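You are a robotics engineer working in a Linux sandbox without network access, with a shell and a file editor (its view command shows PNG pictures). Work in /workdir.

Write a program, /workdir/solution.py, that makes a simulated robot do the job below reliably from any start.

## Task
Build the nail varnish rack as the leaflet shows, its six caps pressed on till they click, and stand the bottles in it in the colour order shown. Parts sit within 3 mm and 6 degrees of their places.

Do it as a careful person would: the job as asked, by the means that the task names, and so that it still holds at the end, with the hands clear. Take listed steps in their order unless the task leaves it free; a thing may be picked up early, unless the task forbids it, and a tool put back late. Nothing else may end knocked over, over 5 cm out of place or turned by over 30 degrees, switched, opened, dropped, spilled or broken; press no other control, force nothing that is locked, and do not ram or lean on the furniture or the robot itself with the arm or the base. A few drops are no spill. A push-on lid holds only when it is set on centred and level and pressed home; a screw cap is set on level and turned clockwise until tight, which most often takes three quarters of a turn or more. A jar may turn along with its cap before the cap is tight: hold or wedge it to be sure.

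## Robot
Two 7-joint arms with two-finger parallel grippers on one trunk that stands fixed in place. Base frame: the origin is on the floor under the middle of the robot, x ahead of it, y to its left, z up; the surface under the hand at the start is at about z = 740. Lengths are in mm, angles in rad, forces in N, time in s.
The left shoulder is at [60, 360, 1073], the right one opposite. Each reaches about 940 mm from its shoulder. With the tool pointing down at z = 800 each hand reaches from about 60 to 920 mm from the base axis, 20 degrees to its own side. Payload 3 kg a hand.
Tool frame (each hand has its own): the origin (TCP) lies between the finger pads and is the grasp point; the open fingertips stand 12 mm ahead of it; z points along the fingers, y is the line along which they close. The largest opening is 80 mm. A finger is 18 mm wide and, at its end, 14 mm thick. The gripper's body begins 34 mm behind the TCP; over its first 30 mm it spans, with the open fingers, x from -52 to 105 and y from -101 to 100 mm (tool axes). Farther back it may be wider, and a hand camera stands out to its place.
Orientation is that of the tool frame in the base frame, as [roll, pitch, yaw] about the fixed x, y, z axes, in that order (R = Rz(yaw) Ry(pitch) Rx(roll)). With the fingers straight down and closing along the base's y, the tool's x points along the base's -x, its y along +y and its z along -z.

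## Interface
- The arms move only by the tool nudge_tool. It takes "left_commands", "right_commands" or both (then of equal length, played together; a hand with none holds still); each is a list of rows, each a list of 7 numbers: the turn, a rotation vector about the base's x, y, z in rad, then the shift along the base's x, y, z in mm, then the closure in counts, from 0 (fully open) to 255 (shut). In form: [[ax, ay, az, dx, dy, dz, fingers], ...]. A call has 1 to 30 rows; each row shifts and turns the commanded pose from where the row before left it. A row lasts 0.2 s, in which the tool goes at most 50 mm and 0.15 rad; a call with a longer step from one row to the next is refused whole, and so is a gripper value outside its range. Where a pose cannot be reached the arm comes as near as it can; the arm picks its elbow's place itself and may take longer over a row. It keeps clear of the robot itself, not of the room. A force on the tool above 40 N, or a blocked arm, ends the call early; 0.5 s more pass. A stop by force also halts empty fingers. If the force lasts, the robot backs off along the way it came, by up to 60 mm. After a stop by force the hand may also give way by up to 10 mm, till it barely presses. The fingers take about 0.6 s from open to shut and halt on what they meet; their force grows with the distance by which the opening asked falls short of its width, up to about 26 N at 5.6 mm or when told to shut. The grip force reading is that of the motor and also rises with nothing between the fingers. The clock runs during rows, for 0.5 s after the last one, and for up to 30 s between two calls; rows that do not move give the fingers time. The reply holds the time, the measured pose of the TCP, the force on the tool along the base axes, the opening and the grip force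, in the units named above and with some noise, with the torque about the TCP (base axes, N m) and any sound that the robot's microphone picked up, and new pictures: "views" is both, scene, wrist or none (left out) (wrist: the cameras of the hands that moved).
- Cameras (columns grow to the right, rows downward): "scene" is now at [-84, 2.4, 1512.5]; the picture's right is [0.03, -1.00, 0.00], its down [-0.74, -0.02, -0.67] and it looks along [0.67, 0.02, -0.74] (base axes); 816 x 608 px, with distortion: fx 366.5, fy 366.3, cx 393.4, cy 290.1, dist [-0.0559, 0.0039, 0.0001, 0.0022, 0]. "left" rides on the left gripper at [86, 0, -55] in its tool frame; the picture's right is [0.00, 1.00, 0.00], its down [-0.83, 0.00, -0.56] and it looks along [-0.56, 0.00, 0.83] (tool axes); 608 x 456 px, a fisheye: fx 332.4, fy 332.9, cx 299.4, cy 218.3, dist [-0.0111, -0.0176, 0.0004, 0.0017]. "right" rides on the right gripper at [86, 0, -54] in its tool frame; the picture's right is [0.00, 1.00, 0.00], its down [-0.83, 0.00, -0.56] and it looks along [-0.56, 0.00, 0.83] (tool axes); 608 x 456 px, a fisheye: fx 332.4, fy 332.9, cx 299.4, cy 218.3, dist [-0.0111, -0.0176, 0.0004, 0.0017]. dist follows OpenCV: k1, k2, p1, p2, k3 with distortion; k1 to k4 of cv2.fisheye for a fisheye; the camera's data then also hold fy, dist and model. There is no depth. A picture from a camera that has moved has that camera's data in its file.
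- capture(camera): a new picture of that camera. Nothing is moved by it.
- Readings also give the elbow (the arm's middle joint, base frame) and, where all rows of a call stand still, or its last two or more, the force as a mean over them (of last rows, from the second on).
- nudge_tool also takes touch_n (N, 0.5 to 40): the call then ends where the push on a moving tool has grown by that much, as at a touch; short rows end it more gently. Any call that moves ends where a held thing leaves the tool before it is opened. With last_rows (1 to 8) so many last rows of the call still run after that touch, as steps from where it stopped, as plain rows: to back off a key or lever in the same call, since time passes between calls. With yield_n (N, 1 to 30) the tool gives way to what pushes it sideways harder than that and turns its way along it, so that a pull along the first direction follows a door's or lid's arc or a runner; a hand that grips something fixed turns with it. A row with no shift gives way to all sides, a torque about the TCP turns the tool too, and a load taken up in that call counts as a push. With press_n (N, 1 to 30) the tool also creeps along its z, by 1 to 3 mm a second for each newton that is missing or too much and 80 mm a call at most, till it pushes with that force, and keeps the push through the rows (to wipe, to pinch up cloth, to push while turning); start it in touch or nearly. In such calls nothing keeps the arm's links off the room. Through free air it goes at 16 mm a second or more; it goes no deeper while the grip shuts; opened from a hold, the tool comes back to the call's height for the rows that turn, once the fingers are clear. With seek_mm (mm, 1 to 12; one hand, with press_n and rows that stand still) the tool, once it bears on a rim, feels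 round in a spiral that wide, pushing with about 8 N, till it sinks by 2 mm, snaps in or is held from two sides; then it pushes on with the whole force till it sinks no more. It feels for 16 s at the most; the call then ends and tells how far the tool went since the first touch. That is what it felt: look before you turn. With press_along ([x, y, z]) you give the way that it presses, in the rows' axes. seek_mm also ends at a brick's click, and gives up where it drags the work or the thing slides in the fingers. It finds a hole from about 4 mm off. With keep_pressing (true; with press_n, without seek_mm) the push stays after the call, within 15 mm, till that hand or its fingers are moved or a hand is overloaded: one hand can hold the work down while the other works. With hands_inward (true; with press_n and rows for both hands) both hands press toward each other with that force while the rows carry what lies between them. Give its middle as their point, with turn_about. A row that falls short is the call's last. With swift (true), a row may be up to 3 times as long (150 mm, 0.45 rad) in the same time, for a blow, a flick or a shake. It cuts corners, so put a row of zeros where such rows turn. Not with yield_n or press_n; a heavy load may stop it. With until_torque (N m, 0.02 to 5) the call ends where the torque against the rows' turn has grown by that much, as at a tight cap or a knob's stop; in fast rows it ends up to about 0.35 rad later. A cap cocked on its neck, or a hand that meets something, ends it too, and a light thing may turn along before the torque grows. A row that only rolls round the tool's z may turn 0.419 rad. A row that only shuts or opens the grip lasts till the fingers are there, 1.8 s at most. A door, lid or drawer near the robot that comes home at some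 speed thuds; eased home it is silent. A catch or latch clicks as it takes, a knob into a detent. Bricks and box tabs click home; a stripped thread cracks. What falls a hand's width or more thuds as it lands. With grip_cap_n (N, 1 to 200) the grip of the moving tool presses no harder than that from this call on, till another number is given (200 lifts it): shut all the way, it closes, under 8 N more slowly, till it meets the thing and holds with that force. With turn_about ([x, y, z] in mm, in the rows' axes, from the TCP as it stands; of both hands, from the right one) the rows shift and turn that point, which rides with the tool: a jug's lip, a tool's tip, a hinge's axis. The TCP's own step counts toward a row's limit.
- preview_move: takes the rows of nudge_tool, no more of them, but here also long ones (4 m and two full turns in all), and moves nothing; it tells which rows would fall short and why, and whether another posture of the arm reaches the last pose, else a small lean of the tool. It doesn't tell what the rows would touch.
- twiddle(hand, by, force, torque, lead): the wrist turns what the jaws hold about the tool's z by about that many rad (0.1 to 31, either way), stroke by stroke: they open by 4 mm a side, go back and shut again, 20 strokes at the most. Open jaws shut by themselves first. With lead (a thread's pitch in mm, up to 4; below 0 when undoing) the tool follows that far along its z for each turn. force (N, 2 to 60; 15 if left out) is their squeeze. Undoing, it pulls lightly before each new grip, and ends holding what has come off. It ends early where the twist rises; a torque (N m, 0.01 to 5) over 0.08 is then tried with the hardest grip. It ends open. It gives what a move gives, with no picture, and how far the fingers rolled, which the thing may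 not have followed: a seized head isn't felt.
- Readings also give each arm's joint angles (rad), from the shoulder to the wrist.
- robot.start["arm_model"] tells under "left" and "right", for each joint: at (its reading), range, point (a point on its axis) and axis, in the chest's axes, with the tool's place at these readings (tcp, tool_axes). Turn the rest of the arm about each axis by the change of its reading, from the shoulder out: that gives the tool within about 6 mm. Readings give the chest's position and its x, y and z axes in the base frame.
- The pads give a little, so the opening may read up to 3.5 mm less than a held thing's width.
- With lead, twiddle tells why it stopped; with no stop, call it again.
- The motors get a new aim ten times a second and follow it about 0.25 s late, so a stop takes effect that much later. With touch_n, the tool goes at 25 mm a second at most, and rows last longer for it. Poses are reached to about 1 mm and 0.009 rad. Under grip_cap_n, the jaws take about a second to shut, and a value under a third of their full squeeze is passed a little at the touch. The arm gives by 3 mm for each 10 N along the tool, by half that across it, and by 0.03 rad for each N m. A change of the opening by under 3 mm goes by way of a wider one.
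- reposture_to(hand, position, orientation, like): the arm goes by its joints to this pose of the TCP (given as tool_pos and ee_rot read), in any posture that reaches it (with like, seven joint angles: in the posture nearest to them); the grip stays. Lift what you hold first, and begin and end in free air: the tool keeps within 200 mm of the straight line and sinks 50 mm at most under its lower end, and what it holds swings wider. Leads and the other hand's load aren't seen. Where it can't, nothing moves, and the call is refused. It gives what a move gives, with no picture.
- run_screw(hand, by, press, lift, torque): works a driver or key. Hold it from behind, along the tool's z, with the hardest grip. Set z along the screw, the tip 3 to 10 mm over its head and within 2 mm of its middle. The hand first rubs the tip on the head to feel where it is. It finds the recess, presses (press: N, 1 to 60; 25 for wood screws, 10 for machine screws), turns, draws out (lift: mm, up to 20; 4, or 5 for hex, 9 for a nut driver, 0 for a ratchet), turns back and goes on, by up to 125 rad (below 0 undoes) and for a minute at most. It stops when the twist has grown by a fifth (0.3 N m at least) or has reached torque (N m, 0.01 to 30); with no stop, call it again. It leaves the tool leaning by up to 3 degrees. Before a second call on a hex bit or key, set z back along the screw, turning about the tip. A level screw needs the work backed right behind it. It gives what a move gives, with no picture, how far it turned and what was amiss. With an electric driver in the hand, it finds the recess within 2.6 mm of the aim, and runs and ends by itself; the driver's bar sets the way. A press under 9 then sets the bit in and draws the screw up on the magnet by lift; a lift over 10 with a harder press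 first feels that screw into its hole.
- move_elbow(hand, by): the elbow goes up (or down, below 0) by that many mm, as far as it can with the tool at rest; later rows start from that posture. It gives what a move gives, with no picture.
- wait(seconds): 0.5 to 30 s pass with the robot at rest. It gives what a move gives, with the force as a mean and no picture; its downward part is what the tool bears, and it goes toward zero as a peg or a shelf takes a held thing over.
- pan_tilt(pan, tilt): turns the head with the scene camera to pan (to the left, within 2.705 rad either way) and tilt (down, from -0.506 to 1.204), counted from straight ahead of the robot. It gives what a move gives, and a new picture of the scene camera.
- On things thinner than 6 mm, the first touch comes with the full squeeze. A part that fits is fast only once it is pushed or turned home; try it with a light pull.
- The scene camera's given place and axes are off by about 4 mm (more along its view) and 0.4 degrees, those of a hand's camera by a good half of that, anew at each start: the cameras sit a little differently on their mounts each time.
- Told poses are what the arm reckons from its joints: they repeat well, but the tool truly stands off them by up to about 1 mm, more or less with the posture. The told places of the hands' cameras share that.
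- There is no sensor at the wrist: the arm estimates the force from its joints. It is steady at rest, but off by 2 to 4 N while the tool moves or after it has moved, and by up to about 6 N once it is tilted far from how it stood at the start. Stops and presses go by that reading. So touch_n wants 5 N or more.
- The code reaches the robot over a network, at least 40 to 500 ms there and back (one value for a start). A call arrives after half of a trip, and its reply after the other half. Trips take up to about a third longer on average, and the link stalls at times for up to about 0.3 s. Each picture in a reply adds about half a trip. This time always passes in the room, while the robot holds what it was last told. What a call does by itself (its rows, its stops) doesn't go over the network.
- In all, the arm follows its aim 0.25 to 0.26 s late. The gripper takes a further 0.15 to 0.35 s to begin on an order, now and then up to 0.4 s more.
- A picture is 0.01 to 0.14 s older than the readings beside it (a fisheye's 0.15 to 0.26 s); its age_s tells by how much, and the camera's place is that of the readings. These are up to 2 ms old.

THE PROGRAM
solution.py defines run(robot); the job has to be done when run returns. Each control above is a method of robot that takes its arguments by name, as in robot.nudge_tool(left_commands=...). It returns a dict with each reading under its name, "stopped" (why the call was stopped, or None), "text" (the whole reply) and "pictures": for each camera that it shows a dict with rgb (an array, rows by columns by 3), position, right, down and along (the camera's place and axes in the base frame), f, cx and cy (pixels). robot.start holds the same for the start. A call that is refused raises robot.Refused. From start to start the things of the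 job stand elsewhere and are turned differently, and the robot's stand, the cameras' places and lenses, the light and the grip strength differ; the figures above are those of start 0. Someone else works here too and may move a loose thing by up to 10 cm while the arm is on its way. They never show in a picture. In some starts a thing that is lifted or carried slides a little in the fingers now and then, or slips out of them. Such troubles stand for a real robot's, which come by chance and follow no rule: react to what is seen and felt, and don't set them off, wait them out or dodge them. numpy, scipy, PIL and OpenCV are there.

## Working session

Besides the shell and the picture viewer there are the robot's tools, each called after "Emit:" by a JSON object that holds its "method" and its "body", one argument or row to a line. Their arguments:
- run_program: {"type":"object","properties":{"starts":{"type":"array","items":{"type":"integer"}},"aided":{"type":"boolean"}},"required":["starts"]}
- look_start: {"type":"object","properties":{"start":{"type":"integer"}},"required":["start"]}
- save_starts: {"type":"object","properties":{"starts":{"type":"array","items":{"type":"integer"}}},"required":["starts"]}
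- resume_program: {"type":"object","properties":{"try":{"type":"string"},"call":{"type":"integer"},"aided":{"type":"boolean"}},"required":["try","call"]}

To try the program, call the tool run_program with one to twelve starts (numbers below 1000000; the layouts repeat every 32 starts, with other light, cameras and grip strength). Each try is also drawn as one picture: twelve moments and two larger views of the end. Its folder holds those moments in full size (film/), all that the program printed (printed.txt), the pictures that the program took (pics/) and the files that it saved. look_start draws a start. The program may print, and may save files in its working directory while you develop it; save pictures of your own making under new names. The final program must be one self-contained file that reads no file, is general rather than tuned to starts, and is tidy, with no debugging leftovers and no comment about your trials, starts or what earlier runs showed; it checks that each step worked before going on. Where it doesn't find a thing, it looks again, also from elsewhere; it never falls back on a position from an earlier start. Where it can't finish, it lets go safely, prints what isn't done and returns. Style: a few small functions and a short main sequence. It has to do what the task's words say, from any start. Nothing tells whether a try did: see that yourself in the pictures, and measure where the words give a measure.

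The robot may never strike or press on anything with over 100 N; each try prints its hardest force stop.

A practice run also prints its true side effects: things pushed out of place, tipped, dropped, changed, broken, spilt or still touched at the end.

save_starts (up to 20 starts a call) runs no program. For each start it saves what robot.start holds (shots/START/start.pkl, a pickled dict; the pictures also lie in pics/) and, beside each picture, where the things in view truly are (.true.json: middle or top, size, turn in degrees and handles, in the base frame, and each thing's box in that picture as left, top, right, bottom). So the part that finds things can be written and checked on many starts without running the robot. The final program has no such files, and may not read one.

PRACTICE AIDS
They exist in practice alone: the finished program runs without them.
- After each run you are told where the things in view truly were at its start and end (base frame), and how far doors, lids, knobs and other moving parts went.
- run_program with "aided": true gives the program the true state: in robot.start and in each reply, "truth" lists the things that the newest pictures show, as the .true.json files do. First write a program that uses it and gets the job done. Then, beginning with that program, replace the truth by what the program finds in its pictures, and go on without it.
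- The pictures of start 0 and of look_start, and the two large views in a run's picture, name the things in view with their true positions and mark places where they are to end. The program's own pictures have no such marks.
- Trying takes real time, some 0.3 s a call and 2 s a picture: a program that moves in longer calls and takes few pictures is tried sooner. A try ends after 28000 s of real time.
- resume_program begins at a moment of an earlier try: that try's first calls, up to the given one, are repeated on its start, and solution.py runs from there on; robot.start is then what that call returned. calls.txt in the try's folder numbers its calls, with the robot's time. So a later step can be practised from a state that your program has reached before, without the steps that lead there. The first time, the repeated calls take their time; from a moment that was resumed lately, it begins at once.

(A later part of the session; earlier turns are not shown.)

View /workdir/pics/a.png

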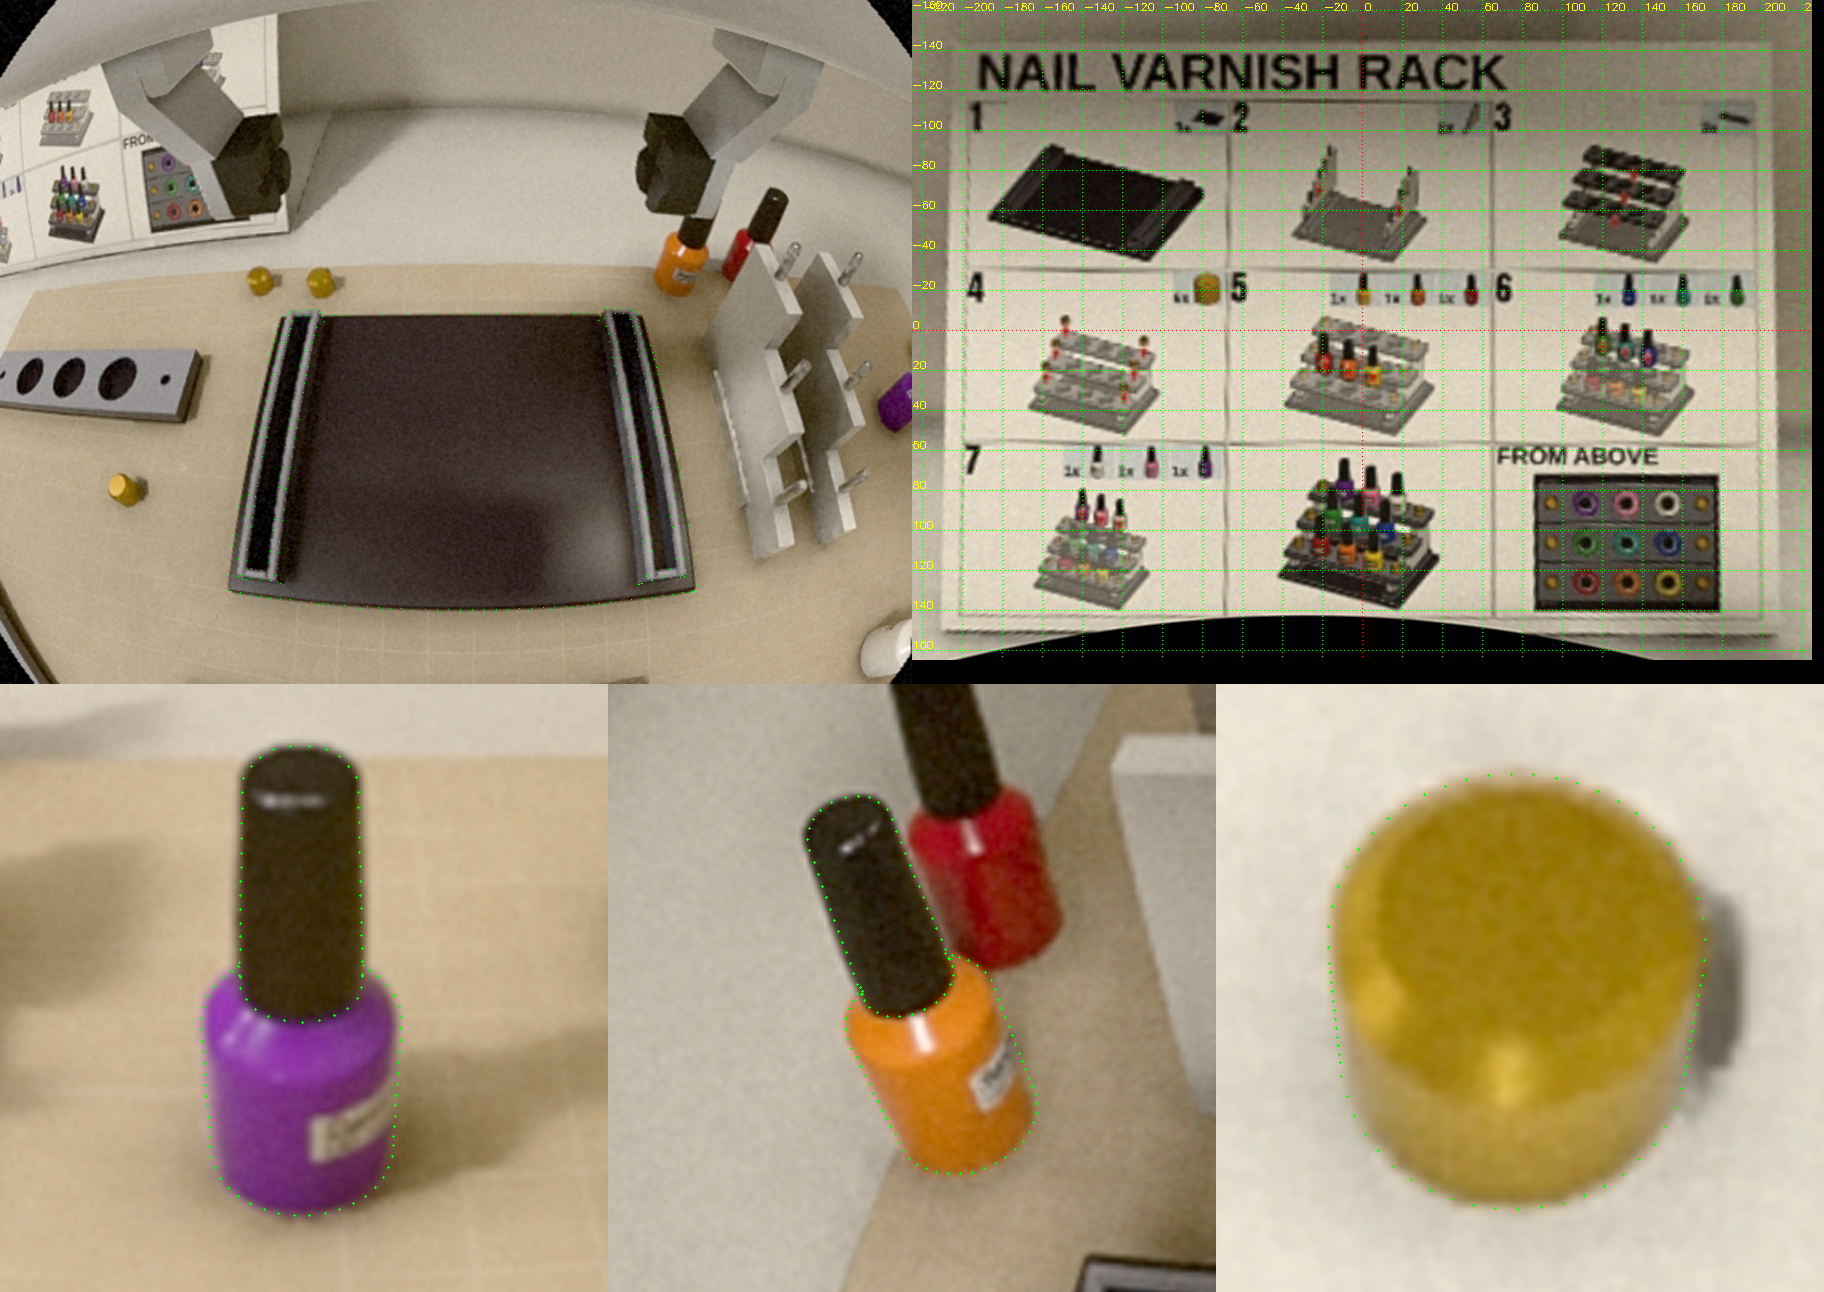

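```bash
cd /workdir && ls -la . src dev runs | head -100
```

```text
.:
total 56
drwxr-xr-x  8 agent agent 4096 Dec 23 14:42 .
drwxr-xr-x 22 root  root  4096 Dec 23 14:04 ..
drwxr-xr-x  2 agent agent 4096 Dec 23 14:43 dev
-rwxr-xr-x  1 agent agent  102 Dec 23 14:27 last.sh
drwxr-xr-x  2 agent agent 4096 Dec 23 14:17 pics
drwxr-xr-x 15 agent agent 4096 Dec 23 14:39 runs
drwxr-xr-x 34 agent agent 4096 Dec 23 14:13 shots
-rw-r--r--  1 agent agent 4359 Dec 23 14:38 solution.py
drwxr-xr-x  2 agent agent 4096 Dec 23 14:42 src
drwxr-xr-x  3 agent agent 4096 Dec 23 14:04 start0
-rw-r--r--  1 agent agent 1307 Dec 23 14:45 t.py
-rw-r--r--  1 agent agent  863 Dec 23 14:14 tab.py

dev:
total 24
drwxr-xr-x 2 agent agent 4096 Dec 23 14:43 .
drwxr-xr-x 8 agent agent 4096 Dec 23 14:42 ..
-rw-r--r-- 1 agent agent 2427 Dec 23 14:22 cam0.py
-rw-r--r-- 1 agent agent 1734 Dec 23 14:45 dv.py
-rw-r--r-- 1 agent agent 3134 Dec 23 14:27 lib0.py
-rw-r--r-- 1 agent agent 1858 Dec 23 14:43 padfit.py

runs:
total 60
drwxr-xr-x 15 agent agent 4096 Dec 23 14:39 .
drwxr-xr-x  8 agent agent 4096 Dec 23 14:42 ..
drwxr-xr-x  3 agent agent 4096 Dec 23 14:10 002_start1
drwxr-xr-x  4 agent agent 4096 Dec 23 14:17 004_start0
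drwxr-xr-x  4 agent agent 4096 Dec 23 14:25 005_start0
drwxr-xr-x  4 agent agent 4096 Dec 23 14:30 006_start0
drwxr-xr-x  4 agent agent 4096 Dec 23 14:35 007_start0
drwxr-xr-x  4 agent agent 4096 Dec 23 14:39 008_start33
drwxr-xr-x  4 agent agent 4096 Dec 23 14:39 008_start38
drwxr-xr-x  4 agent agent 4096 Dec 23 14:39 008_start40
drwxr-xr-x  4 agent agent 4096 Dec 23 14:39 008_start42
drwxr-xr-x  4 agent agent 4096 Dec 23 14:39 008_start45
drwxr-xr-x  4 agent agent 4096 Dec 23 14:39 008_start50
drwxr-xr-x  4 agent agent 4096 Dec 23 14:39 008_start55
drwxr-xr-x  4 agent agent 4096 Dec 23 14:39 008_start57

src:
total 28
drwxr-xr-x 2 agent agent 4096 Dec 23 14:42 .
drwxr-xr-x 8 agent agent 4096 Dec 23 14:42 ..
-rw-r--r-- 1 agent agent 7656 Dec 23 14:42 s1_shapes.py
-rw-r--r-- 1 agent agent 9493 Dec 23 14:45 s2_vision.py
```

```bash
cd /workdir && cat src/s1_shapes.py && cat src/s2_vision.py
```

```text
"""Builds the nail varnish rack and stands the bottles in it in the leaflet's colour order.

Lengths are in mm and angles in rad. A pose is a 4 x 4 matrix in the robot's base frame. A thing's own
frame lies in the middle of its foot, with x from the rack's front to its back, y to the left and z up.
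"""
import heapq
import itertools
from dataclasses import dataclass, field

import cv2
import numpy as np
from numpy.linalg import inv, norm
from scipy.spatial.transform import Rotation

DEG = np.pi / 180
UP = np.array([0.0, 0.0, 1.0])
TABLE_Z = 740.0
HANDS = ("left", "right")

# The leaflet: rows from the lowest shelf up, each from left to right.
ROWS = (("red", "orange", "yellow"), ("green", "teal", "blue"), ("purple", "pink", "white"))
HUES = {"red": 357, "orange": 24, "gold": 42, "yellow": 51, "green": 122, "teal": 177, "blue": 223,
        "purple": 277, "pink": 333}
STEPS = ((-46, 26), (0, 54), (46, 82))  # a side's steps: middle and height
SLOTS = (88, -88)
WELLS = (48, 0, -48)
PLATE, SLOT_TOP, PIN, SHELF_TOP, WELL_FLOOR, MAT_TOP = 10, 23, 22, 13, 5, 6


# ---------------------------------------------------------------- poses

def shift(x=0.0, y=0.0, z=0.0):
    pose = np.eye(4)
    pose[:3, 3] = x, y, z
    return pose


def turn(x=0.0, y=0.0, z=0.0):
    pose = np.eye(4)
    pose[:3, :3] = cv2.Rodrigues(np.array([x, y, z], float))[0]
    return pose


def carry(pose, points):
    return points @ pose[:3, :3].T + pose[:3, 3]


def heading(pose):
    return np.arctan2(pose[1, 0], pose[0, 0])


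def rotation_between(a, b):
    return Rotation.from_matrix(b[:3, :3] @ a[:3, :3].T).as_rotvec()


def unit(vectors):
    return vectors / (norm(vectors, axis=-1, keepdims=True) + 1e-12)


def wrap(angle, middle=0.0):
    return (angle - middle + np.pi) % (2 * np.pi) - np.pi + middle


# ---------------------------------------------------------------- shapes

class Shape:
    """Boxes (x, y, half x, half y, foot, top), turned parts (x, y, [(z, radius), ...]) and the rims of
    holes (x, y, z, radius). `step` is the spacing of the points on its edges."""

    def __init__(self, boxes=(), turned=(), rims=(), step=4.0):
        self.boxes = [np.array([[x - a, y - b, foot], [x + a, y + b, top]], float) for x, y, a, b, foot, top in boxes]
        self.turned = [(np.array([x, y, 0.0]), np.array(profile, float)) for x, y, profile in turned]
        self.step = step
        self.hulls = [np.array(list(itertools.product(*box.T))) for box in self.boxes]
        for axis, profile in self.turned:
            rings = [self.arc(axis, (z, r, 0), (z, r, 2 * np.pi))[:, :3] for z, r in profile]
            self.hulls += [np.vstack(pair) for pair in zip(rings, rings[1:])]
        self.corners = np.vstack(self.hulls)
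        self.low, self.high = self.corners.min(0), self.corners.max(0)
        self.middle = (self.low + self.high) / 2
        self.radius = norm(self.corners - self.middle, axis=1).max()
        circles = [self.arc(np.array([x, y, 0.0]), (z, r, 0), (z, r, 2 * np.pi)) for x, y, z, r in rims]
        self.edges = np.vstack([np.zeros((0, 6)), *circles, *self.box_edges()])

    def spaced(self, a, b, length):
        count = max(1, round(length / self.step))
        return a + np.outer((np.arange(count) + 0.5) / count, np.subtract(b, a))

    def arc(self, axis, a, b):
        """Points and tangents on a turned surface between two places (z, radius, angle)."""
        dz, dr, da = np.subtract(b, a)
        z, r, angle = self.spaced(a, b, norm([dz, dr, da * a[1]])).T
        c, s = np.cos(angle), np.sin(angle)
        return np.c_[axis + np.c_[r * c, r * s, z], unit(np.c_[dr * c - da * r * s, dr * s + da * r * c, dz + 0 * z])]

    def box_edges(self):
        """Points and tangents on the outer edges of the united boxes."""
        for corners in self.hulls[:len(self.boxes)]:
            for a, b in itertools.combinations(corners, 2):
                if np.count_nonzero(a != b) == 1:
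                    points = self.spaced(a, b, norm(b - a))
                    around = np.array(list(itertools.product((-0.1, 0.1), repeat=3)))
                    points = points[self.holds(points[:, None] + around).sum(1) == 2]
                    yield np.c_[points, np.tile(unit(b - a), (len(points), 1))]

    def holds(self, points, margin=0.0):
        inside = np.zeros(points.shape[:-1], bool)
        for low, high in self.boxes:
            inside |= ((points > low - margin) & (points < high + margin)).all(-1)
        for axis, profile in self.turned:
            z = points[..., 2]
            near = norm((points - axis)[..., :2], axis=-1) < np.interp(z, *profile.T) + margin
            inside |= near & (z > profile[0, 0] - margin) & (z < profile[-1, 0] + margin)
        return inside

    def outline(self, eye):
        """The edges, and the silhouette of the turned parts as seen from `eye`."""
        parts = [self.edges]
        for axis, profile in self.turned:
            x, y, z = eye - axis
            dz, dr = np.diff(profile, axis=0).T
            grazing = np.arccos(np.clip((profile[:-1, 1] + dr / dz * (z - profile[:-1, 0])) / (np.hypot(x, y) + 1e-9), -1, 1))
            angles = np.r_[np.pi * (z < profile[0, 0]), grazing, np.pi * (z > profile[-1, 0])]
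            path = np.c_[np.repeat(profile, 2, axis=0), np.repeat(angles, 2)[1:-1]]
            for a, b in zip(path, path[1:]):
                if abs(a[2] - b[2]) > 0.1 or (a[0] != b[0] and 0 < a[2] < np.pi):
                    for side in (1, -1):
                        parts.append(self.arc(axis, *(np.array([a, b]) * (1, 1, side) + (0, 0, np.arctan2(y, x)))))
        return np.vstack(parts)


def slot_walls(y):
    return ([(0, y + dy, 73.6, 2, PLATE, SLOT_TOP) for dy in (-7.5, 7.5)]
            + [(x, y, 2, 9.4, PLATE, SLOT_TOP) for x in (-71.6, 71.6)])


SHAPES = {
    "mat": Shape([(0, 0, 150, 390, 0, MAT_TOP)], step=12),
    "leaflet": Shape([(2, 0, 2, 220, 0, 310), (-0.2, -140, 0.2, 55, 12, 92)], step=8),
    "base": Shape([(0, 0, 80, 108, 0, PLATE), *slot_walls(SLOTS[0]), *slot_walls(SLOTS[1])], step=5),
    "side": Shape([(x, 0, 23, 5, 0, z) for x, z in STEPS],
                  [(x, 0, [(z, 3), (z + PIN - 1.5, 3), (z + PIN, 2)]) for x, z in STEPS], step=3),
    "shelf": Shape([(0, 0, 22, 103, 0, SHELF_TOP)], step=3.5,
                   rims=[(0, y, SHELF_TOP, 16) for y in WELLS] + [(0, y, z, 3.7) for y in SLOTS for z in (0, SHELF_TOP)]),
    "cap": Shape(turned=[(0, 0, [(0, 8), (11.5, 8), (14, 6)])], rims=[(0, 0, 0, 3.7)], step=1),
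    "bottle": Shape(turned=[(0, 0, [(0, 13.5), (1.5, 15), (31, 15), (38.5, 9), (73, 7.6), (75, 6.3)])],
                    rims=[(0, 0, 38.5, 9)], step=2.5),
}


def hand_shape(gap):
    """The fingers, the palm and the camera, in the tool frame."""
    fingers = [(0, side * (gap / 2 + thick / 2), wide, thick / 2, foot, top) for side in (1, -1)
               for wide, thick, foot, top in ((9, 14, -8, 12.2), (10, 20, -16, -8), (10.5, 26.5, -36, -16))]
    return Shape(fingers + [(0, 0, 32, 102, -100, -34)], step=50)


@dataclass(eq=False)
class Thing:
    kind: str
    colour: str = ""
    pose: np.ndarray = None
    shape: Shape = None
    seat: np.ndarray = None  # its pose on the base, once it is a part of the rack
    views: list = field(default_factory=list)  # the last pictures that show it where it is

    def __post_init__(self):
        self.shape = self.shape or SHAPES[self.kind]

    def __str__(self):
        return f"{self.colour} {self.kind}".strip()

    def at(self, pose):
        return Thing(self.kind, self.colour, pose, self.shape)

    @property
    def middle(self):
        return carry(self.pose, self.shape.middle)


# ---------------------------------------------------------------- pictures

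MOUNT = shift(85.7, 0, -54.3) @ turn(y=-34.18 * DEG) @ turn(z=90 * DEG)  # a hand camera in its tool frame


class View:
    """A picture with its camera's lens and pose, and the hand that is in the way."""

    def __init__(self, picture, pose=None, hand=None):
        if pose is None:
            pose = shift(*picture["position"])
            pose[:3, :3] = np.transpose([picture[axis] for axis in ("right", "down", "along")])
        self.pose, self.hand, self.rgb = pose, hand, np.asarray(picture["rgb"], np.uint8)
        self.focal = np.array([picture["f"], picture.get("fy", picture["f"])])
        self.centre = np.array([picture["cx"], picture["cy"]])
        self.dist = np.r_[picture.get("dist", ()), np.zeros(5)]
        self.fisheye = picture.get("model") == "fisheye"

    @property
    def eye(self):
        return self.pose[:3, 3]

    def pixels(self, points):
        q, k = (points - self.eye) @ self.pose[:3, :3], self.dist
        if self.fisheye:
            r = np.hypot(q[..., 0], q[..., 1]) + 1e-9
            angle = np.minimum(np.arctan2(r, q[..., 2]), 1.4)
            flat = q[..., :2] * (angle * np.polyval([*k[3::-1], 1], angle ** 2) / r)[..., None]
        else:
            flat = np.clip(q[..., :2] / np.maximum(q[..., 2:], 1), -1.6, 1.6)
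            r2, skew = (flat ** 2).sum(-1, keepdims=True), k[[3, 2]]
            flat = flat * (np.polyval([k[4], k[1], k[0], 1], r2) + 2 * (flat @ skew)[..., None]) + r2 * skew
        return flat * self.focal + self.centre

    def shows(self, pixels):
        inside = ((pixels > 3) & (pixels < np.array(self.rgb.shape[1::-1]) - 4)).all(-1)
        return inside & (norm(pixels - self.centre, axis=-1) < (self.focal[0] * 0.95 if self.fisheye else np.inf))

    def hidden(self, points, things):
        """Which points have one of the things between them and the camera."""
        rays, hidden = unit(self.eye - points), np.zeros(len(points), bool)
        depths = np.r_[1.5, 2.5, 4, 6, np.arange(8, 150, 3.0)]
        for thing in [*things, *([self.hand] if self.hand else [])]:
            near = np.flatnonzero(~hidden & (norm(np.cross(thing.middle - points, rays), axis=1) < thing.shape.radius))
            start, way = carry(inv(thing.pose), points[near]), rays[near] @ thing.pose[:3, :3]
            samples = start[:, None] + depths[:, None] * way[:, None]
            ray, depth = np.nonzero(((samples > thing.shape.low) & (samples < thing.shape.high)).all(-1))
            hidden[near[ray[thing.shape.holds(samples[ray, depth], -0.5)]]] = True
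        return hidden

    def outline(self, things, others):
        """The points and tangents of the things' edges that this view shows."""
        points, tangents = [], []
        for thing in things:
            edges = thing.shape.outline(carry(inv(thing.pose), self.eye))
            points.append(carry(thing.pose, edges[:, :3]))
            tangents.append(edges[:, 3:] @ thing.pose[:3, :3].T)
        points, tangents = np.vstack(points), np.vstack(tangents)
        keep = self.shows(self.pixels(points)) & (norm(np.cross(unit(points - self.eye), tangents), axis=1) > 0.3)
        keep[keep] = ~self.hidden(points[keep], [*things, *others])
        return points[keep], tangents[keep]

    def free_of(self, things):
        """A mask of the pixels that show neither the things nor the hand."""
        grid = np.indices(self.rgb.shape[1::-1]).T
        mask = np.ascontiguousarray(self.shows(grid), np.uint8)
        for thing in [*things, *([self.hand] if self.hand else [])]:
            for hull in thing.shape.hulls:
                if thing.shape.boxes and len(hull) == 8:
                    faces = [np.linspace(hull[face], hull[np.roll(face, -1)], 8, axis=1).reshape(-1, 3) for face in BOX_FACES]
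                else:
                    faces = [hull[cv2.convexHull(np.float32(self.pixels(carry(thing.pose, hull))), returnPoints=False)[:, 0]]]
                for face in faces:
                    cv2.fillPoly(mask, [np.int32(self.pixels(carry(thing.pose, face)).round())], 0)
        return np.float32(cv2.erode(mask, np.ones((5, 5))))


BOX_FACES = np.array([[0, 1, 3, 2], [4, 5, 7, 6], [0, 1, 5, 4], [2, 3, 7, 6], [0, 2, 6, 4], [1, 3, 7, 5]])
CONTRASTS = np.float32([[0.33, 0.34, 0.33], [1.2, -1.2, 0], [0.7, 0.7, -1.4]])  # brightness and two of colour


def sample(image, pixels):
    return cv2.remap(image, np.float32(pixels), None, cv2.INTER_LINEAR, borderMode=cv2.BORDER_REPLICATE)


# ---------------------------------------------------------------- fitting shapes to the edges in pictures

FINE = 0.5  # px between the samples across an edge


def edge_profiles(view, things, others, frame, spread):
    """For each edge point in sight: how it moves across its edge with the pose, and the contrast there."""
    points, tangents = view.outline(things, others)
    if len(points) < 4:
        return None
    pixels = view.pixels(points)
    along = unit(view.pixels(points + 0.1 * tangents) - pixels)
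    across = along[:, ::-1] * (1, -1)
    axes = frame[:3, :3].T
    motions = [*axes, *(np.cross(axis, points - frame[:3, 3]) for axis in axes)]
    slopes = np.transpose([((view.pixels(points + 1e-3 * m) - pixels) * across).sum(1) * 1e3 for m in motions]) * spread
    line = pixels[:, None] + np.arange(-62, 63)[:, None] * FINE * across[:, None]
    image = np.float32(view.rgb)
    colours = np.mean([sample(image, line + d * along[:, None]) for d in (-1.2, 0, 1.2)], axis=0) @ CONTRASTS.T
    return slopes, norm(colours[:, 4:] + colours[:, 3:-1] - colours[:, 1:-3] - colours[:, :-4], axis=-1) / 3


def likeliest_move(slopes, contrast, offset):
    """A random search for the move that lays the most points on edges."""
    strength = contrast / (contrast + 6)
    strength = np.float32(strength * contrast / (cv2.dilate(contrast, np.ones((1, 9))) + 1e-6))
    random, best = np.random.default_rng(0), np.zeros(6)
    rows, reach = np.arange(len(slopes))[::1 + len(slopes) // 500], np.median(norm(slopes, axis=1))
    for width in (1.0, 0.5, 0.25, 0.12):
        soft = cv2.GaussianBlur(strength, (0, 1), max(0.5, 0.2 * reach * width / FINE))
        moves = best + width * random.standard_normal((1200, 6)) * np.linspace(0, 1.3, 1200)[:, None] ** 0.3
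        columns = np.clip(np.rint(moves @ slopes[rows].T / FINE).astype(int) + soft.shape[1] // 2, 0, soft.shape[1] - 1)
        best = moves[np.argmax(soft[rows, columns].mean(1) - 0.003 * ((moves + offset) ** 2).sum(1))]
    return best


def nearest_edges(contrast, expected):
    """The place (px) and strength (0 to 1) of the best edge near each expected place."""
    before, here, after = contrast[:, :-2], contrast[:, 1:-1], contrast[:, 2:]
    between = 0.5 * (after - before) / np.maximum(2 * here - before - after, 1e-3)
    places = (np.arange(here.shape[1]) - here.shape[1] // 2 + np.clip(between, -0.5, 0.5)) * FINE
    strength = (here >= before) * (here > after) * here ** 2 / (here ** 2 + 16)
    best = np.arange(len(here)), np.argmax(strength * np.exp(-((places - expected[:, None]) / 2.5) ** 2), axis=1)
    return places[best], strength[best]


def fit(things, views, others, spread, frame=None, rounds=3, search=2):
    """Fits things, as one rigid body, to pictures. `spread` tells how far they may be off along and about the
    axes of `frame`. Gives the move that corrects their poses and the share of their edges that was found."""
    frame = shift(*things[0].middle) if frame is None else frame
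    spread = np.array(spread) * (1, 1, 1, DEG, DEG, DEG)
    offset, move, share = np.zeros(6), np.eye(4), 0.0
    for count in range(rounds):
        moved = [thing.at(move @ thing.pose) for thing in things]
        profiles = [p for p in (edge_profiles(view, moved, others, frame, spread) for view in views) if p]
        if not profiles:
            return move, 0.0
        slopes, contrast = (np.vstack(part) for part in zip(*profiles))
        step = likeliest_move(slopes, contrast, offset) if count < search else np.zeros(6)
        for _ in range(6):
            places, strength = nearest_edges(contrast, slopes @ step)
            weights = strength / (1 + ((places - slopes @ step) / 1.2) ** 2) ** 2
            step = np.linalg.solve((slopes.T * weights) @ slopes + np.eye(6), slopes.T @ (weights * places) - offset)
        offset, share = offset + step, weights.sum() / (len(weights) + 4)
        move = frame @ shift(*(offset * spread)[:3]) @ turn(*(offset * spread)[3:]) @ inv(frame)
    return move, share


PAD_CORNERS = ((8.7, 1.5, 10.0), (8.7, 9.4, 10.2), (10.5, 8.4, -5.6), (8.7, 7.55, -5.9), (-6.5, 7.15, -6.2), (-8, 0.8, -5.3))


def pad_edges(gap):
    """The outline of the two black finger pads, as a thing in the tool frame."""
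    shape = Shape([(0, 0, 0.1, 0.1, 0, 0.1)], step=0.7)
    shape.edges = np.zeros((0, 6))
    for side in (1, -1):
        corners = (np.array(PAD_CORNERS) + (0, gap / 2, 0)) * (1, side, 1)
        for a, b in zip(corners, corners[1:]):
            points = shape.spaced(a, b, norm(b - a))[1:-1]
            shape.edges = np.r_[shape.edges, np.c_[points, np.tile(unit(b - a), (len(points), 1))]]
    return Thing("pads", pose=np.eye(4), shape=shape)


def camera_mount(picture, gap):
    """Where a hand's camera truly sits, from how it sees the finger pads."""
    move, share = fit([pad_edges(gap)], [View(picture, MOUNT)], [], (2, 2, 2.5, 0.15, 0.15, 0.2), MOUNT)
    return inv(move) @ MOUNT, share
```

```bash
cd /workdir && cat dev/dv.py dev/lib0.py dev/cam0.py tab.py last.sh && cat solution.py | tail -50
```

```text
import os; os.environ["OPENBLAS_NUM_THREADS"]="1"
import glob,pickle,sys,time,json
sys.path.insert(0,'/workdir'); sys.path.insert(0,'/workdir/dev')
for f in sorted(glob.glob('/workdir/src/s*.py')): exec(compile(open(f).read(),f,'exec'))
from cam0 import tile,save,grid as gridlines,Cam
from tab import truth
np.set_printoptions(precision=2,suppress=True,linewidth=170)
def toolpose(reply,h):
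    T=shift(*reply[h+'_tool_pos']); T[:3,:3]=Rotation.from_euler('xyz',reply[h+'_ee_rot']).as_matrix(); return T
def vec(T): return np.r_[T[:3,3],Rotation.from_matrix(T[:3,:3]).as_rotvec()/DEG]
def overlay(view,things,others=(),k=2,crop=None,gamma=.7):
    im=cv2.resize((255*(view.rgb/255.)**gamma).astype(np.uint8),None,fx=k,fy=k,interpolation=cv2.INTER_CUBIC)
    P,_=view.outline(things,others)
    for u in view.pixels(P): cv2.circle(im,tuple(((u+.5)*k).astype(int).tolist()),0 if k<3 else 1,(0,255,0),-1)
    if crop:
        m=(view.pixels(things[0].middle)*k).astype(int); c=int(crop*k); im=np.pad(im,((c,c),(c,c),(0,0))); m=np.clip(m,0,[608*k,456*k]); im=im[m[1]:m[1]+2*c,m[0]:m[0]+2*c]
    return im[::-1,::-1] if view.fisheye else im
def oldviews(run,start='shots/0/start.pkl'):
    d=pickle.load(open(start,'rb')); M={h:camera_mount(d['pictures'][h],d[h+'_finger_gap'])[0] for h in HANDS}; V=[]
    for i,s in enumerate(pickle.load(open(f'runs/{run}/shots.pkl','rb'))):
        if s['model']!='fisheye': continue
        h=s.get('hand') or ('right' if s['name'] in('sides','bottle') or 'side_' in s['name'] else 'left')
        if 'tool' in s: T=shift(*s['tool'][0]); T[:3,:3]=s['tool'][1]
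        else: T=toolpose(s['reply'],h)
        V.append(View(s,T@M[h],Thing('hand',pose=T,shape=hand_shape(s.get('gap',80)))))
    return V
import numpy as np, cv2, pickle, time
from scipy.spatial.transform import Rotation as Rot
DOWN=np.diag([-1.,1,-1])
def Rz(a): return Rot.from_rotvec([0,0,a]).as_matrix()
def Ry(a): return Rot.from_rotvec([0,a,0]).as_matrix()
def Rx(a): return Rot.from_rotvec([a,0,0]).as_matrix()
rad=np.radians
class Bot:
    def __init__(s,robot):
        s.r=robot; s.last=robot.start; s.grip={'left':0,'right':0}; s.shots=[]
        s.cmd={h:s.pose(h) for h in s.grip}
        for h in s.grip: s.grip[h]=255 if s.last[h+'_grasp_force']>8 else max(0,G(s.last[h+'_finger_gap']))
    def pose(s,h):
        return np.array(s.last[h+'_tool_pos']),Rot.from_euler('xyz',s.last[h+'_ee_rot']).as_matrix()
    def rows(s,h,rows,**k):
        for i in range(0,len(rows),30):
            s.last=s.r.nudge_tool(**{h+'_commands':[[float(x) for x in r] for r in rows[i:i+30]]},**k)
            for r in rows[i:i+30]: s.cmd[h]=(s.cmd[h][0]+r[3:6],Rot.from_rotvec(r[:3]).as_matrix()@s.cmd[h][1])
            if s.last['stopped'] or 'press_n' in k or 'out of reach' in s.last['text']: s.cmd[h]=s.pose(h); break
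        return s.last
    def go(s,h,p,R=None,step=45,g=None,**k):
        p0,R0=s.cmd[h]
        if g is not None: s.grip[h]=g
        w=np.zeros(3) if R is None else Rot.from_matrix(R@R0.T).as_rotvec()
        d=np.array(p,float)-p0
        n=int(max(1,np.ceil(np.linalg.norm(d)/step),np.ceil(np.linalg.norm(w)/.14)))
        return s.rows(h,[[*w/n,*d/n,s.grip[h]]]*n,**k)
    def by(s,h,d,step=45,**k):
        d=np.array(d,float); n=int(max(1,np.ceil(np.linalg.norm(d)/step)))
        return s.rows(h,[[0,0,0,*d/n,s.grip[h]]]*n,**k)
    def fingers(s,h,g,**k):
        s.grip[h]=g
        return s.rows(h,[[0,0,0,0,0,0,g]],**k)
    def shot(s,h,name):
        r=s.r.capture(camera=h); p=dict(r['pictures'][h]); p['name']=name;p['truth']=r.get('truth')
        if h!='scene': p['tool']=s.pose(h); p['gap']=s.last[h+'_finger_gap']; p['hand']=h; p['reply']={k:v for k,v in r.items() if k not in('pictures','truth')}
        s.shots.append(p); pickle.dump(s.shots,open('shots.pkl','wb'))
        return p
    def look(s,h,target,R,dist,name,up=10):
        a=rad(34-up); ray=R@np.array([-np.sin(a),0,np.cos(a)])
        cam=np.array(target)-dist*ray
        p=cam-R@np.array([86,0,-55.])
        s.go(h,p,R); s.by(h,[0,0,0]); print(name,'want',p.round(1),Rot.from_matrix(R).as_euler('xyz',degrees=True).round(2),'got',s.pose(h)[0],np.degrees(s.last[h+'_ee_rot']).round(2))
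        return s.shot(h,name)
    def say(s,h,tag=''):
        L=s.last; print(tag,'t',L['time'],L[h+'_tool_pos'],L[h+'_ee_rot'],'F',L[h+'_contact_force'],'T',L[h+'_wrist_torque'],'gap',L[h+'_finger_gap'],L[h+'_grasp_force'],[l.replace('the force on the tool changed by as much as was asked; the commanded pose now lies on the row\'s line, as far along as the tool got','touch') for l in L['text'].split('\n') if not l.startswith(('left_','right_','chest','head','time','left joints','right joints'))])
    def tr(s,key,cam='scene'):
        print('   TRUE',[(t['centre'],t['yaw'],t['tilt']) for t in s.last.get('truth',[]) if key in t['name']])
def G(gap): return 255*(1-gap/80)
import numpy as np, cv2, pickle
class Cam:
    def __init__(s,p):
        s.p=p; s.rgb=p['rgb']; s.o=np.array(p['position'],float)
        R=np.array([p['right'],p['down'],p['along']],float); u,_,vt=np.linalg.svd(R); s.R=u@vt
        s.f=np.array([p['f'],p.get('fy',p['f'])]); s.c=np.array([p['cx'],p['cy']]); s.k=np.array(p['dist']); s.fish=p['model']=='fisheye'
        s.K=np.array([[s.f[0],0,s.c[0]],[0,s.f[1],s.c[1]],[0,0,1]])
    def px(s,P):
        P=np.asarray(P,float); q=(P-s.o)@s.R.T; k=s.k
        if s.fish:
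            r=np.hypot(q[...,0],q[...,1])+1e-9; t=np.arctan2(r,q[...,2]); t2=t*t
            d=t*(1+t2*(k[0]+t2*(k[1]+t2*(k[2]+t2*k[3]))))
            return q[...,:2]*(d/r)[...,None]*s.f+s.c
        x=q[...,0]/q[...,2]; y=q[...,1]/q[...,2]; r2=x*x+y*y; g=1+r2*(k[0]+r2*(k[1]+r2*k[4]))
        return np.stack([x*g+2*k[2]*x*y+k[3]*(r2+2*x*x),y*g+k[2]*(r2+2*y*y)+2*k[3]*x*y],-1)*s.f+s.c
    def ray(s,uv):
        uv=np.asarray(uv,float); a=uv.reshape(-1,1,2)
        n=(cv2.fisheye.undistortPoints(a,s.K,s.k) if s.fish else cv2.undistortPoints(a,s.K,s.k)).reshape(-1,2)
        d=np.c_[n,np.ones(len(n))]@s.R; d/=np.linalg.norm(d,axis=1)[:,None]
        return d.reshape(uv.shape[:-1]+(3,))
    def hit(s,uv,z):
        d=s.ray(uv); return s.o+d*((z-s.o[2])/d[...,2])[...,None]
    def plane(s,c,u,v,w,h,res):
        a=(np.arange(int(w*res))+.5)/res-w/2; b=(np.arange(int(h*res))+.5)/res-h/2
        P=np.array(c,float)+a[None,:,None]*np.array(u,float)+b[:,None,None]*np.array(v,float)
        m=s.px(P).astype(np.float32)
        return cv2.remap(s.rgb,m[...,0],m[...,1],cv2.INTER_CUBIC)
def grid(im,res,step=10):
    im=im.copy(); h,w=im.shape[:2]
    for k in range(-30,31):
        x=int(w/2+k*step*res); y=int(h/2+k*step*res)
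        if 0<=x<w: im[::4,x]=(255,0,0) if k==0 else (0,255,0); cv2.putText(im,str(k*step),(x+2,10),0,.35,(255,255,0))
        if 0<=y<h: im[y,::4]=(255,0,0) if k==0 else (0,255,0); cv2.putText(im,str(k*step),(0,y-2),0,.35,(255,255,0))
    return im
def tile(ims,n):
    h=max(i.shape[0] for i in ims); w=max(i.shape[1] for i in ims)
    ims=[np.pad(i if i.ndim==3 else np.dstack([i]*3),((0,h-i.shape[0]),(0,w-i.shape[1]),(0,0))) for i in ims]
    while len(ims)%n: ims.append(np.zeros_like(ims[0]))
    return np.vstack([np.hstack(ims[i:i+n]) for i in range(0,len(ims),n)])
def save(im,name='a'): cv2.imwrite(f'/workdir/pics/{name}.png',im[...,::-1] if im.ndim==3 else im)
import json,glob,pickle
def truth(s):
    out={}
    for c in ['scene','left','right']:
        for t in json.load(open(f'shots/{s}/pics/000_{c}.true.json'))['things']:
            out[(t['name'],tuple(t['centre']))]=t
    return list(out.values())
if __name__=='__main__':
  for s in range(32):
    T=truth(s)
    print('==',s,end=' ')
    for key in ['base','side','shelf','cap']:
        print(key,' '.join('(%d,%d,%d y%d%s)'%(*t['centre'],t['yaw'],' T%d'%t['tilt'] if t['tilt'] else '') for t in T if key in t['name']),end=' | ')
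    print('tilted',[(t['name'][:4],t['centre'],t['tilt']) for t in T if 'bottle' in t['name'] and t['tilt']], 'nb',sum('bottle' in t['name'] for t in T),[t['name'] for t in T if not any(k in t['name'] for k in ['base','side','shelf','cap','bottle'])])
  print({(t['name'],tuple(t['size'])) for s in range(32) for t in truth(s)})
d=$(ls -d /workdir/runs/* | tail -1); date; echo $d; cut -c1-${1:-400} $d/printed.txt | sed 's/ *$//'
            for r in rows[i:i+30]: s.cmd[h]=(s.cmd[h][0]+r[3:6],Rot.from_rotvec(r[:3]).as_matrix()@s.cmd[h][1])
            if s.last['stopped'] or 'press_n' in k or 'out of reach' in s.last['text']: s.cmd[h]=s.pose(h); break
        return s.last
    def go(s,h,p,R=None,step=45,g=None,**k):
        p0,R0=s.cmd[h]
        if g is not None: s.grip[h]=g
        w=np.zeros(3) if R is None else Rot.from_matrix(R@R0.T).as_rotvec()
        d=np.array(p,float)-p0
        n=int(max(1,np.ceil(np.linalg.norm(d)/step),np.ceil(np.linalg.norm(w)/.14)))
        return s.rows(h,[[*w/n,*d/n,s.grip[h]]]*n,**k)
    def by(s,h,d,step=45,**k):
        d=np.array(d,float); n=int(max(1,np.ceil(np.linalg.norm(d)/step)))
        return s.rows(h,[[0,0,0,*d/n,s.grip[h]]]*n,**k)
    def fingers(s,h,g,**k):
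        s.grip[h]=g
        return s.rows(h,[[0,0,0,0,0,0,g]],**k)
    def shot(s,h,name):
        r=s.r.capture(camera=h); p=dict(r['pictures'][h]); p['name']=name;p['truth']=r.get('truth')
        if h!='scene': p['tool']=s.pose(h); p['gap']=s.last[h+'_finger_gap']; p['hand']=h; p['reply']={k:v for k,v in r.items() if k not in('pictures','truth')}
        s.shots.append(p); pickle.dump(s.shots,open('shots.pkl','wb'))
        return p
    def look(s,h,target,R,dist,name,up=10):
        a=rad(34-up); ray=R@np.array([-np.sin(a),0,np.cos(a)])
        cam=np.array(target)-dist*ray
        p=cam-R@np.array([86,0,-55.])
        s.go(h,p,R); s.by(h,[0,0,0]); print(name,'want',p.round(1),Rot.from_matrix(R).as_euler('xyz',degrees=True).round(2),'got',s.pose(h)[0],np.degrees(s.last[h+'_ee_rot']).round(2))
        return s.shot(h,name)
    def say(s,h,tag=''):
        L=s.last; print(tag,'t',L['time'],L[h+'_tool_pos'],L[h+'_ee_rot'],'F',L[h+'_contact_force'],'T',L[h+'_wrist_torque'],'gap',L[h+'_finger_gap'],L[h+'_grasp_force'],[l.replace('the force on the tool changed by as much as was asked; the commanded pose now lies on the row\'s line, as far along as the tool got','touch') for l in L['text'].split('\n') if not l.startswith(('left_','right_','chest','head','time','left joints','right joints'))])
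    def tr(s,key,cam='scene'):
        print('   TRUE',[(t['centre'],t['yaw'],t['tilt']) for t in s.last.get('truth',[]) if key in t['name']])
def G(gap): return 255*(1-gap/80)
def both(b,goals,**k):
    n=1; D={}
    for h,(p,R) in goals.items():
        p0,R0=b.cmd[h]; w=Rot.from_matrix(R@R0.T).as_rotvec(); d=np.array(p,float)-p0; D[h]=(w,d); b.cmd[h]=(np.array(p,float),R)
        n=int(max(n,np.ceil(np.linalg.norm(d)/48),np.ceil(np.linalg.norm(w)/.14)))
    b.last=b.r.nudge_tool(**{h+'_commands':[[*map(float,w/n),*map(float,d/n),0]]*n+[[0]*7]*2 for h,(w,d) in D.items()},**k)
    for h,p in b.last['pictures'].items():
        b.shots.append(dict(p,hand=h,reply={k:v for k,v in b.last.items() if k not in('pictures','truth')}))
def run(robot):
    b=Bot(robot); t0=time.time()
    s=max((t['centre'] for t in robot.start['truth'] if 'side' in t['name']),key=lambda c:c[1])
    mx,my=s[0]-13,s[1]+153
    for x,yl,yr,t in [(20,380,-130,0),(20,130,-380,0),(-260,130,-380,15),(-260,380,-130,15)]:
        R=Ry(rad(t))@DOWN
        both(b,{'left':([mx+x,my+yl,990],R),'right':([mx+x,my+yr,990],R)},views='wrist')
    both(b,{'left':([380,380,1100],DOWN),'right':([380,-360,1100],DOWN)},views='scene')
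    pickle.dump(b.shots,open('shots.pkl','wb')); pickle.dump(robot.start,open('start.pkl','wb'))
    print(b.last['left_joint angles'],b.last['right_joint angles'],'real',t0%10000,time.time()-t0)
```

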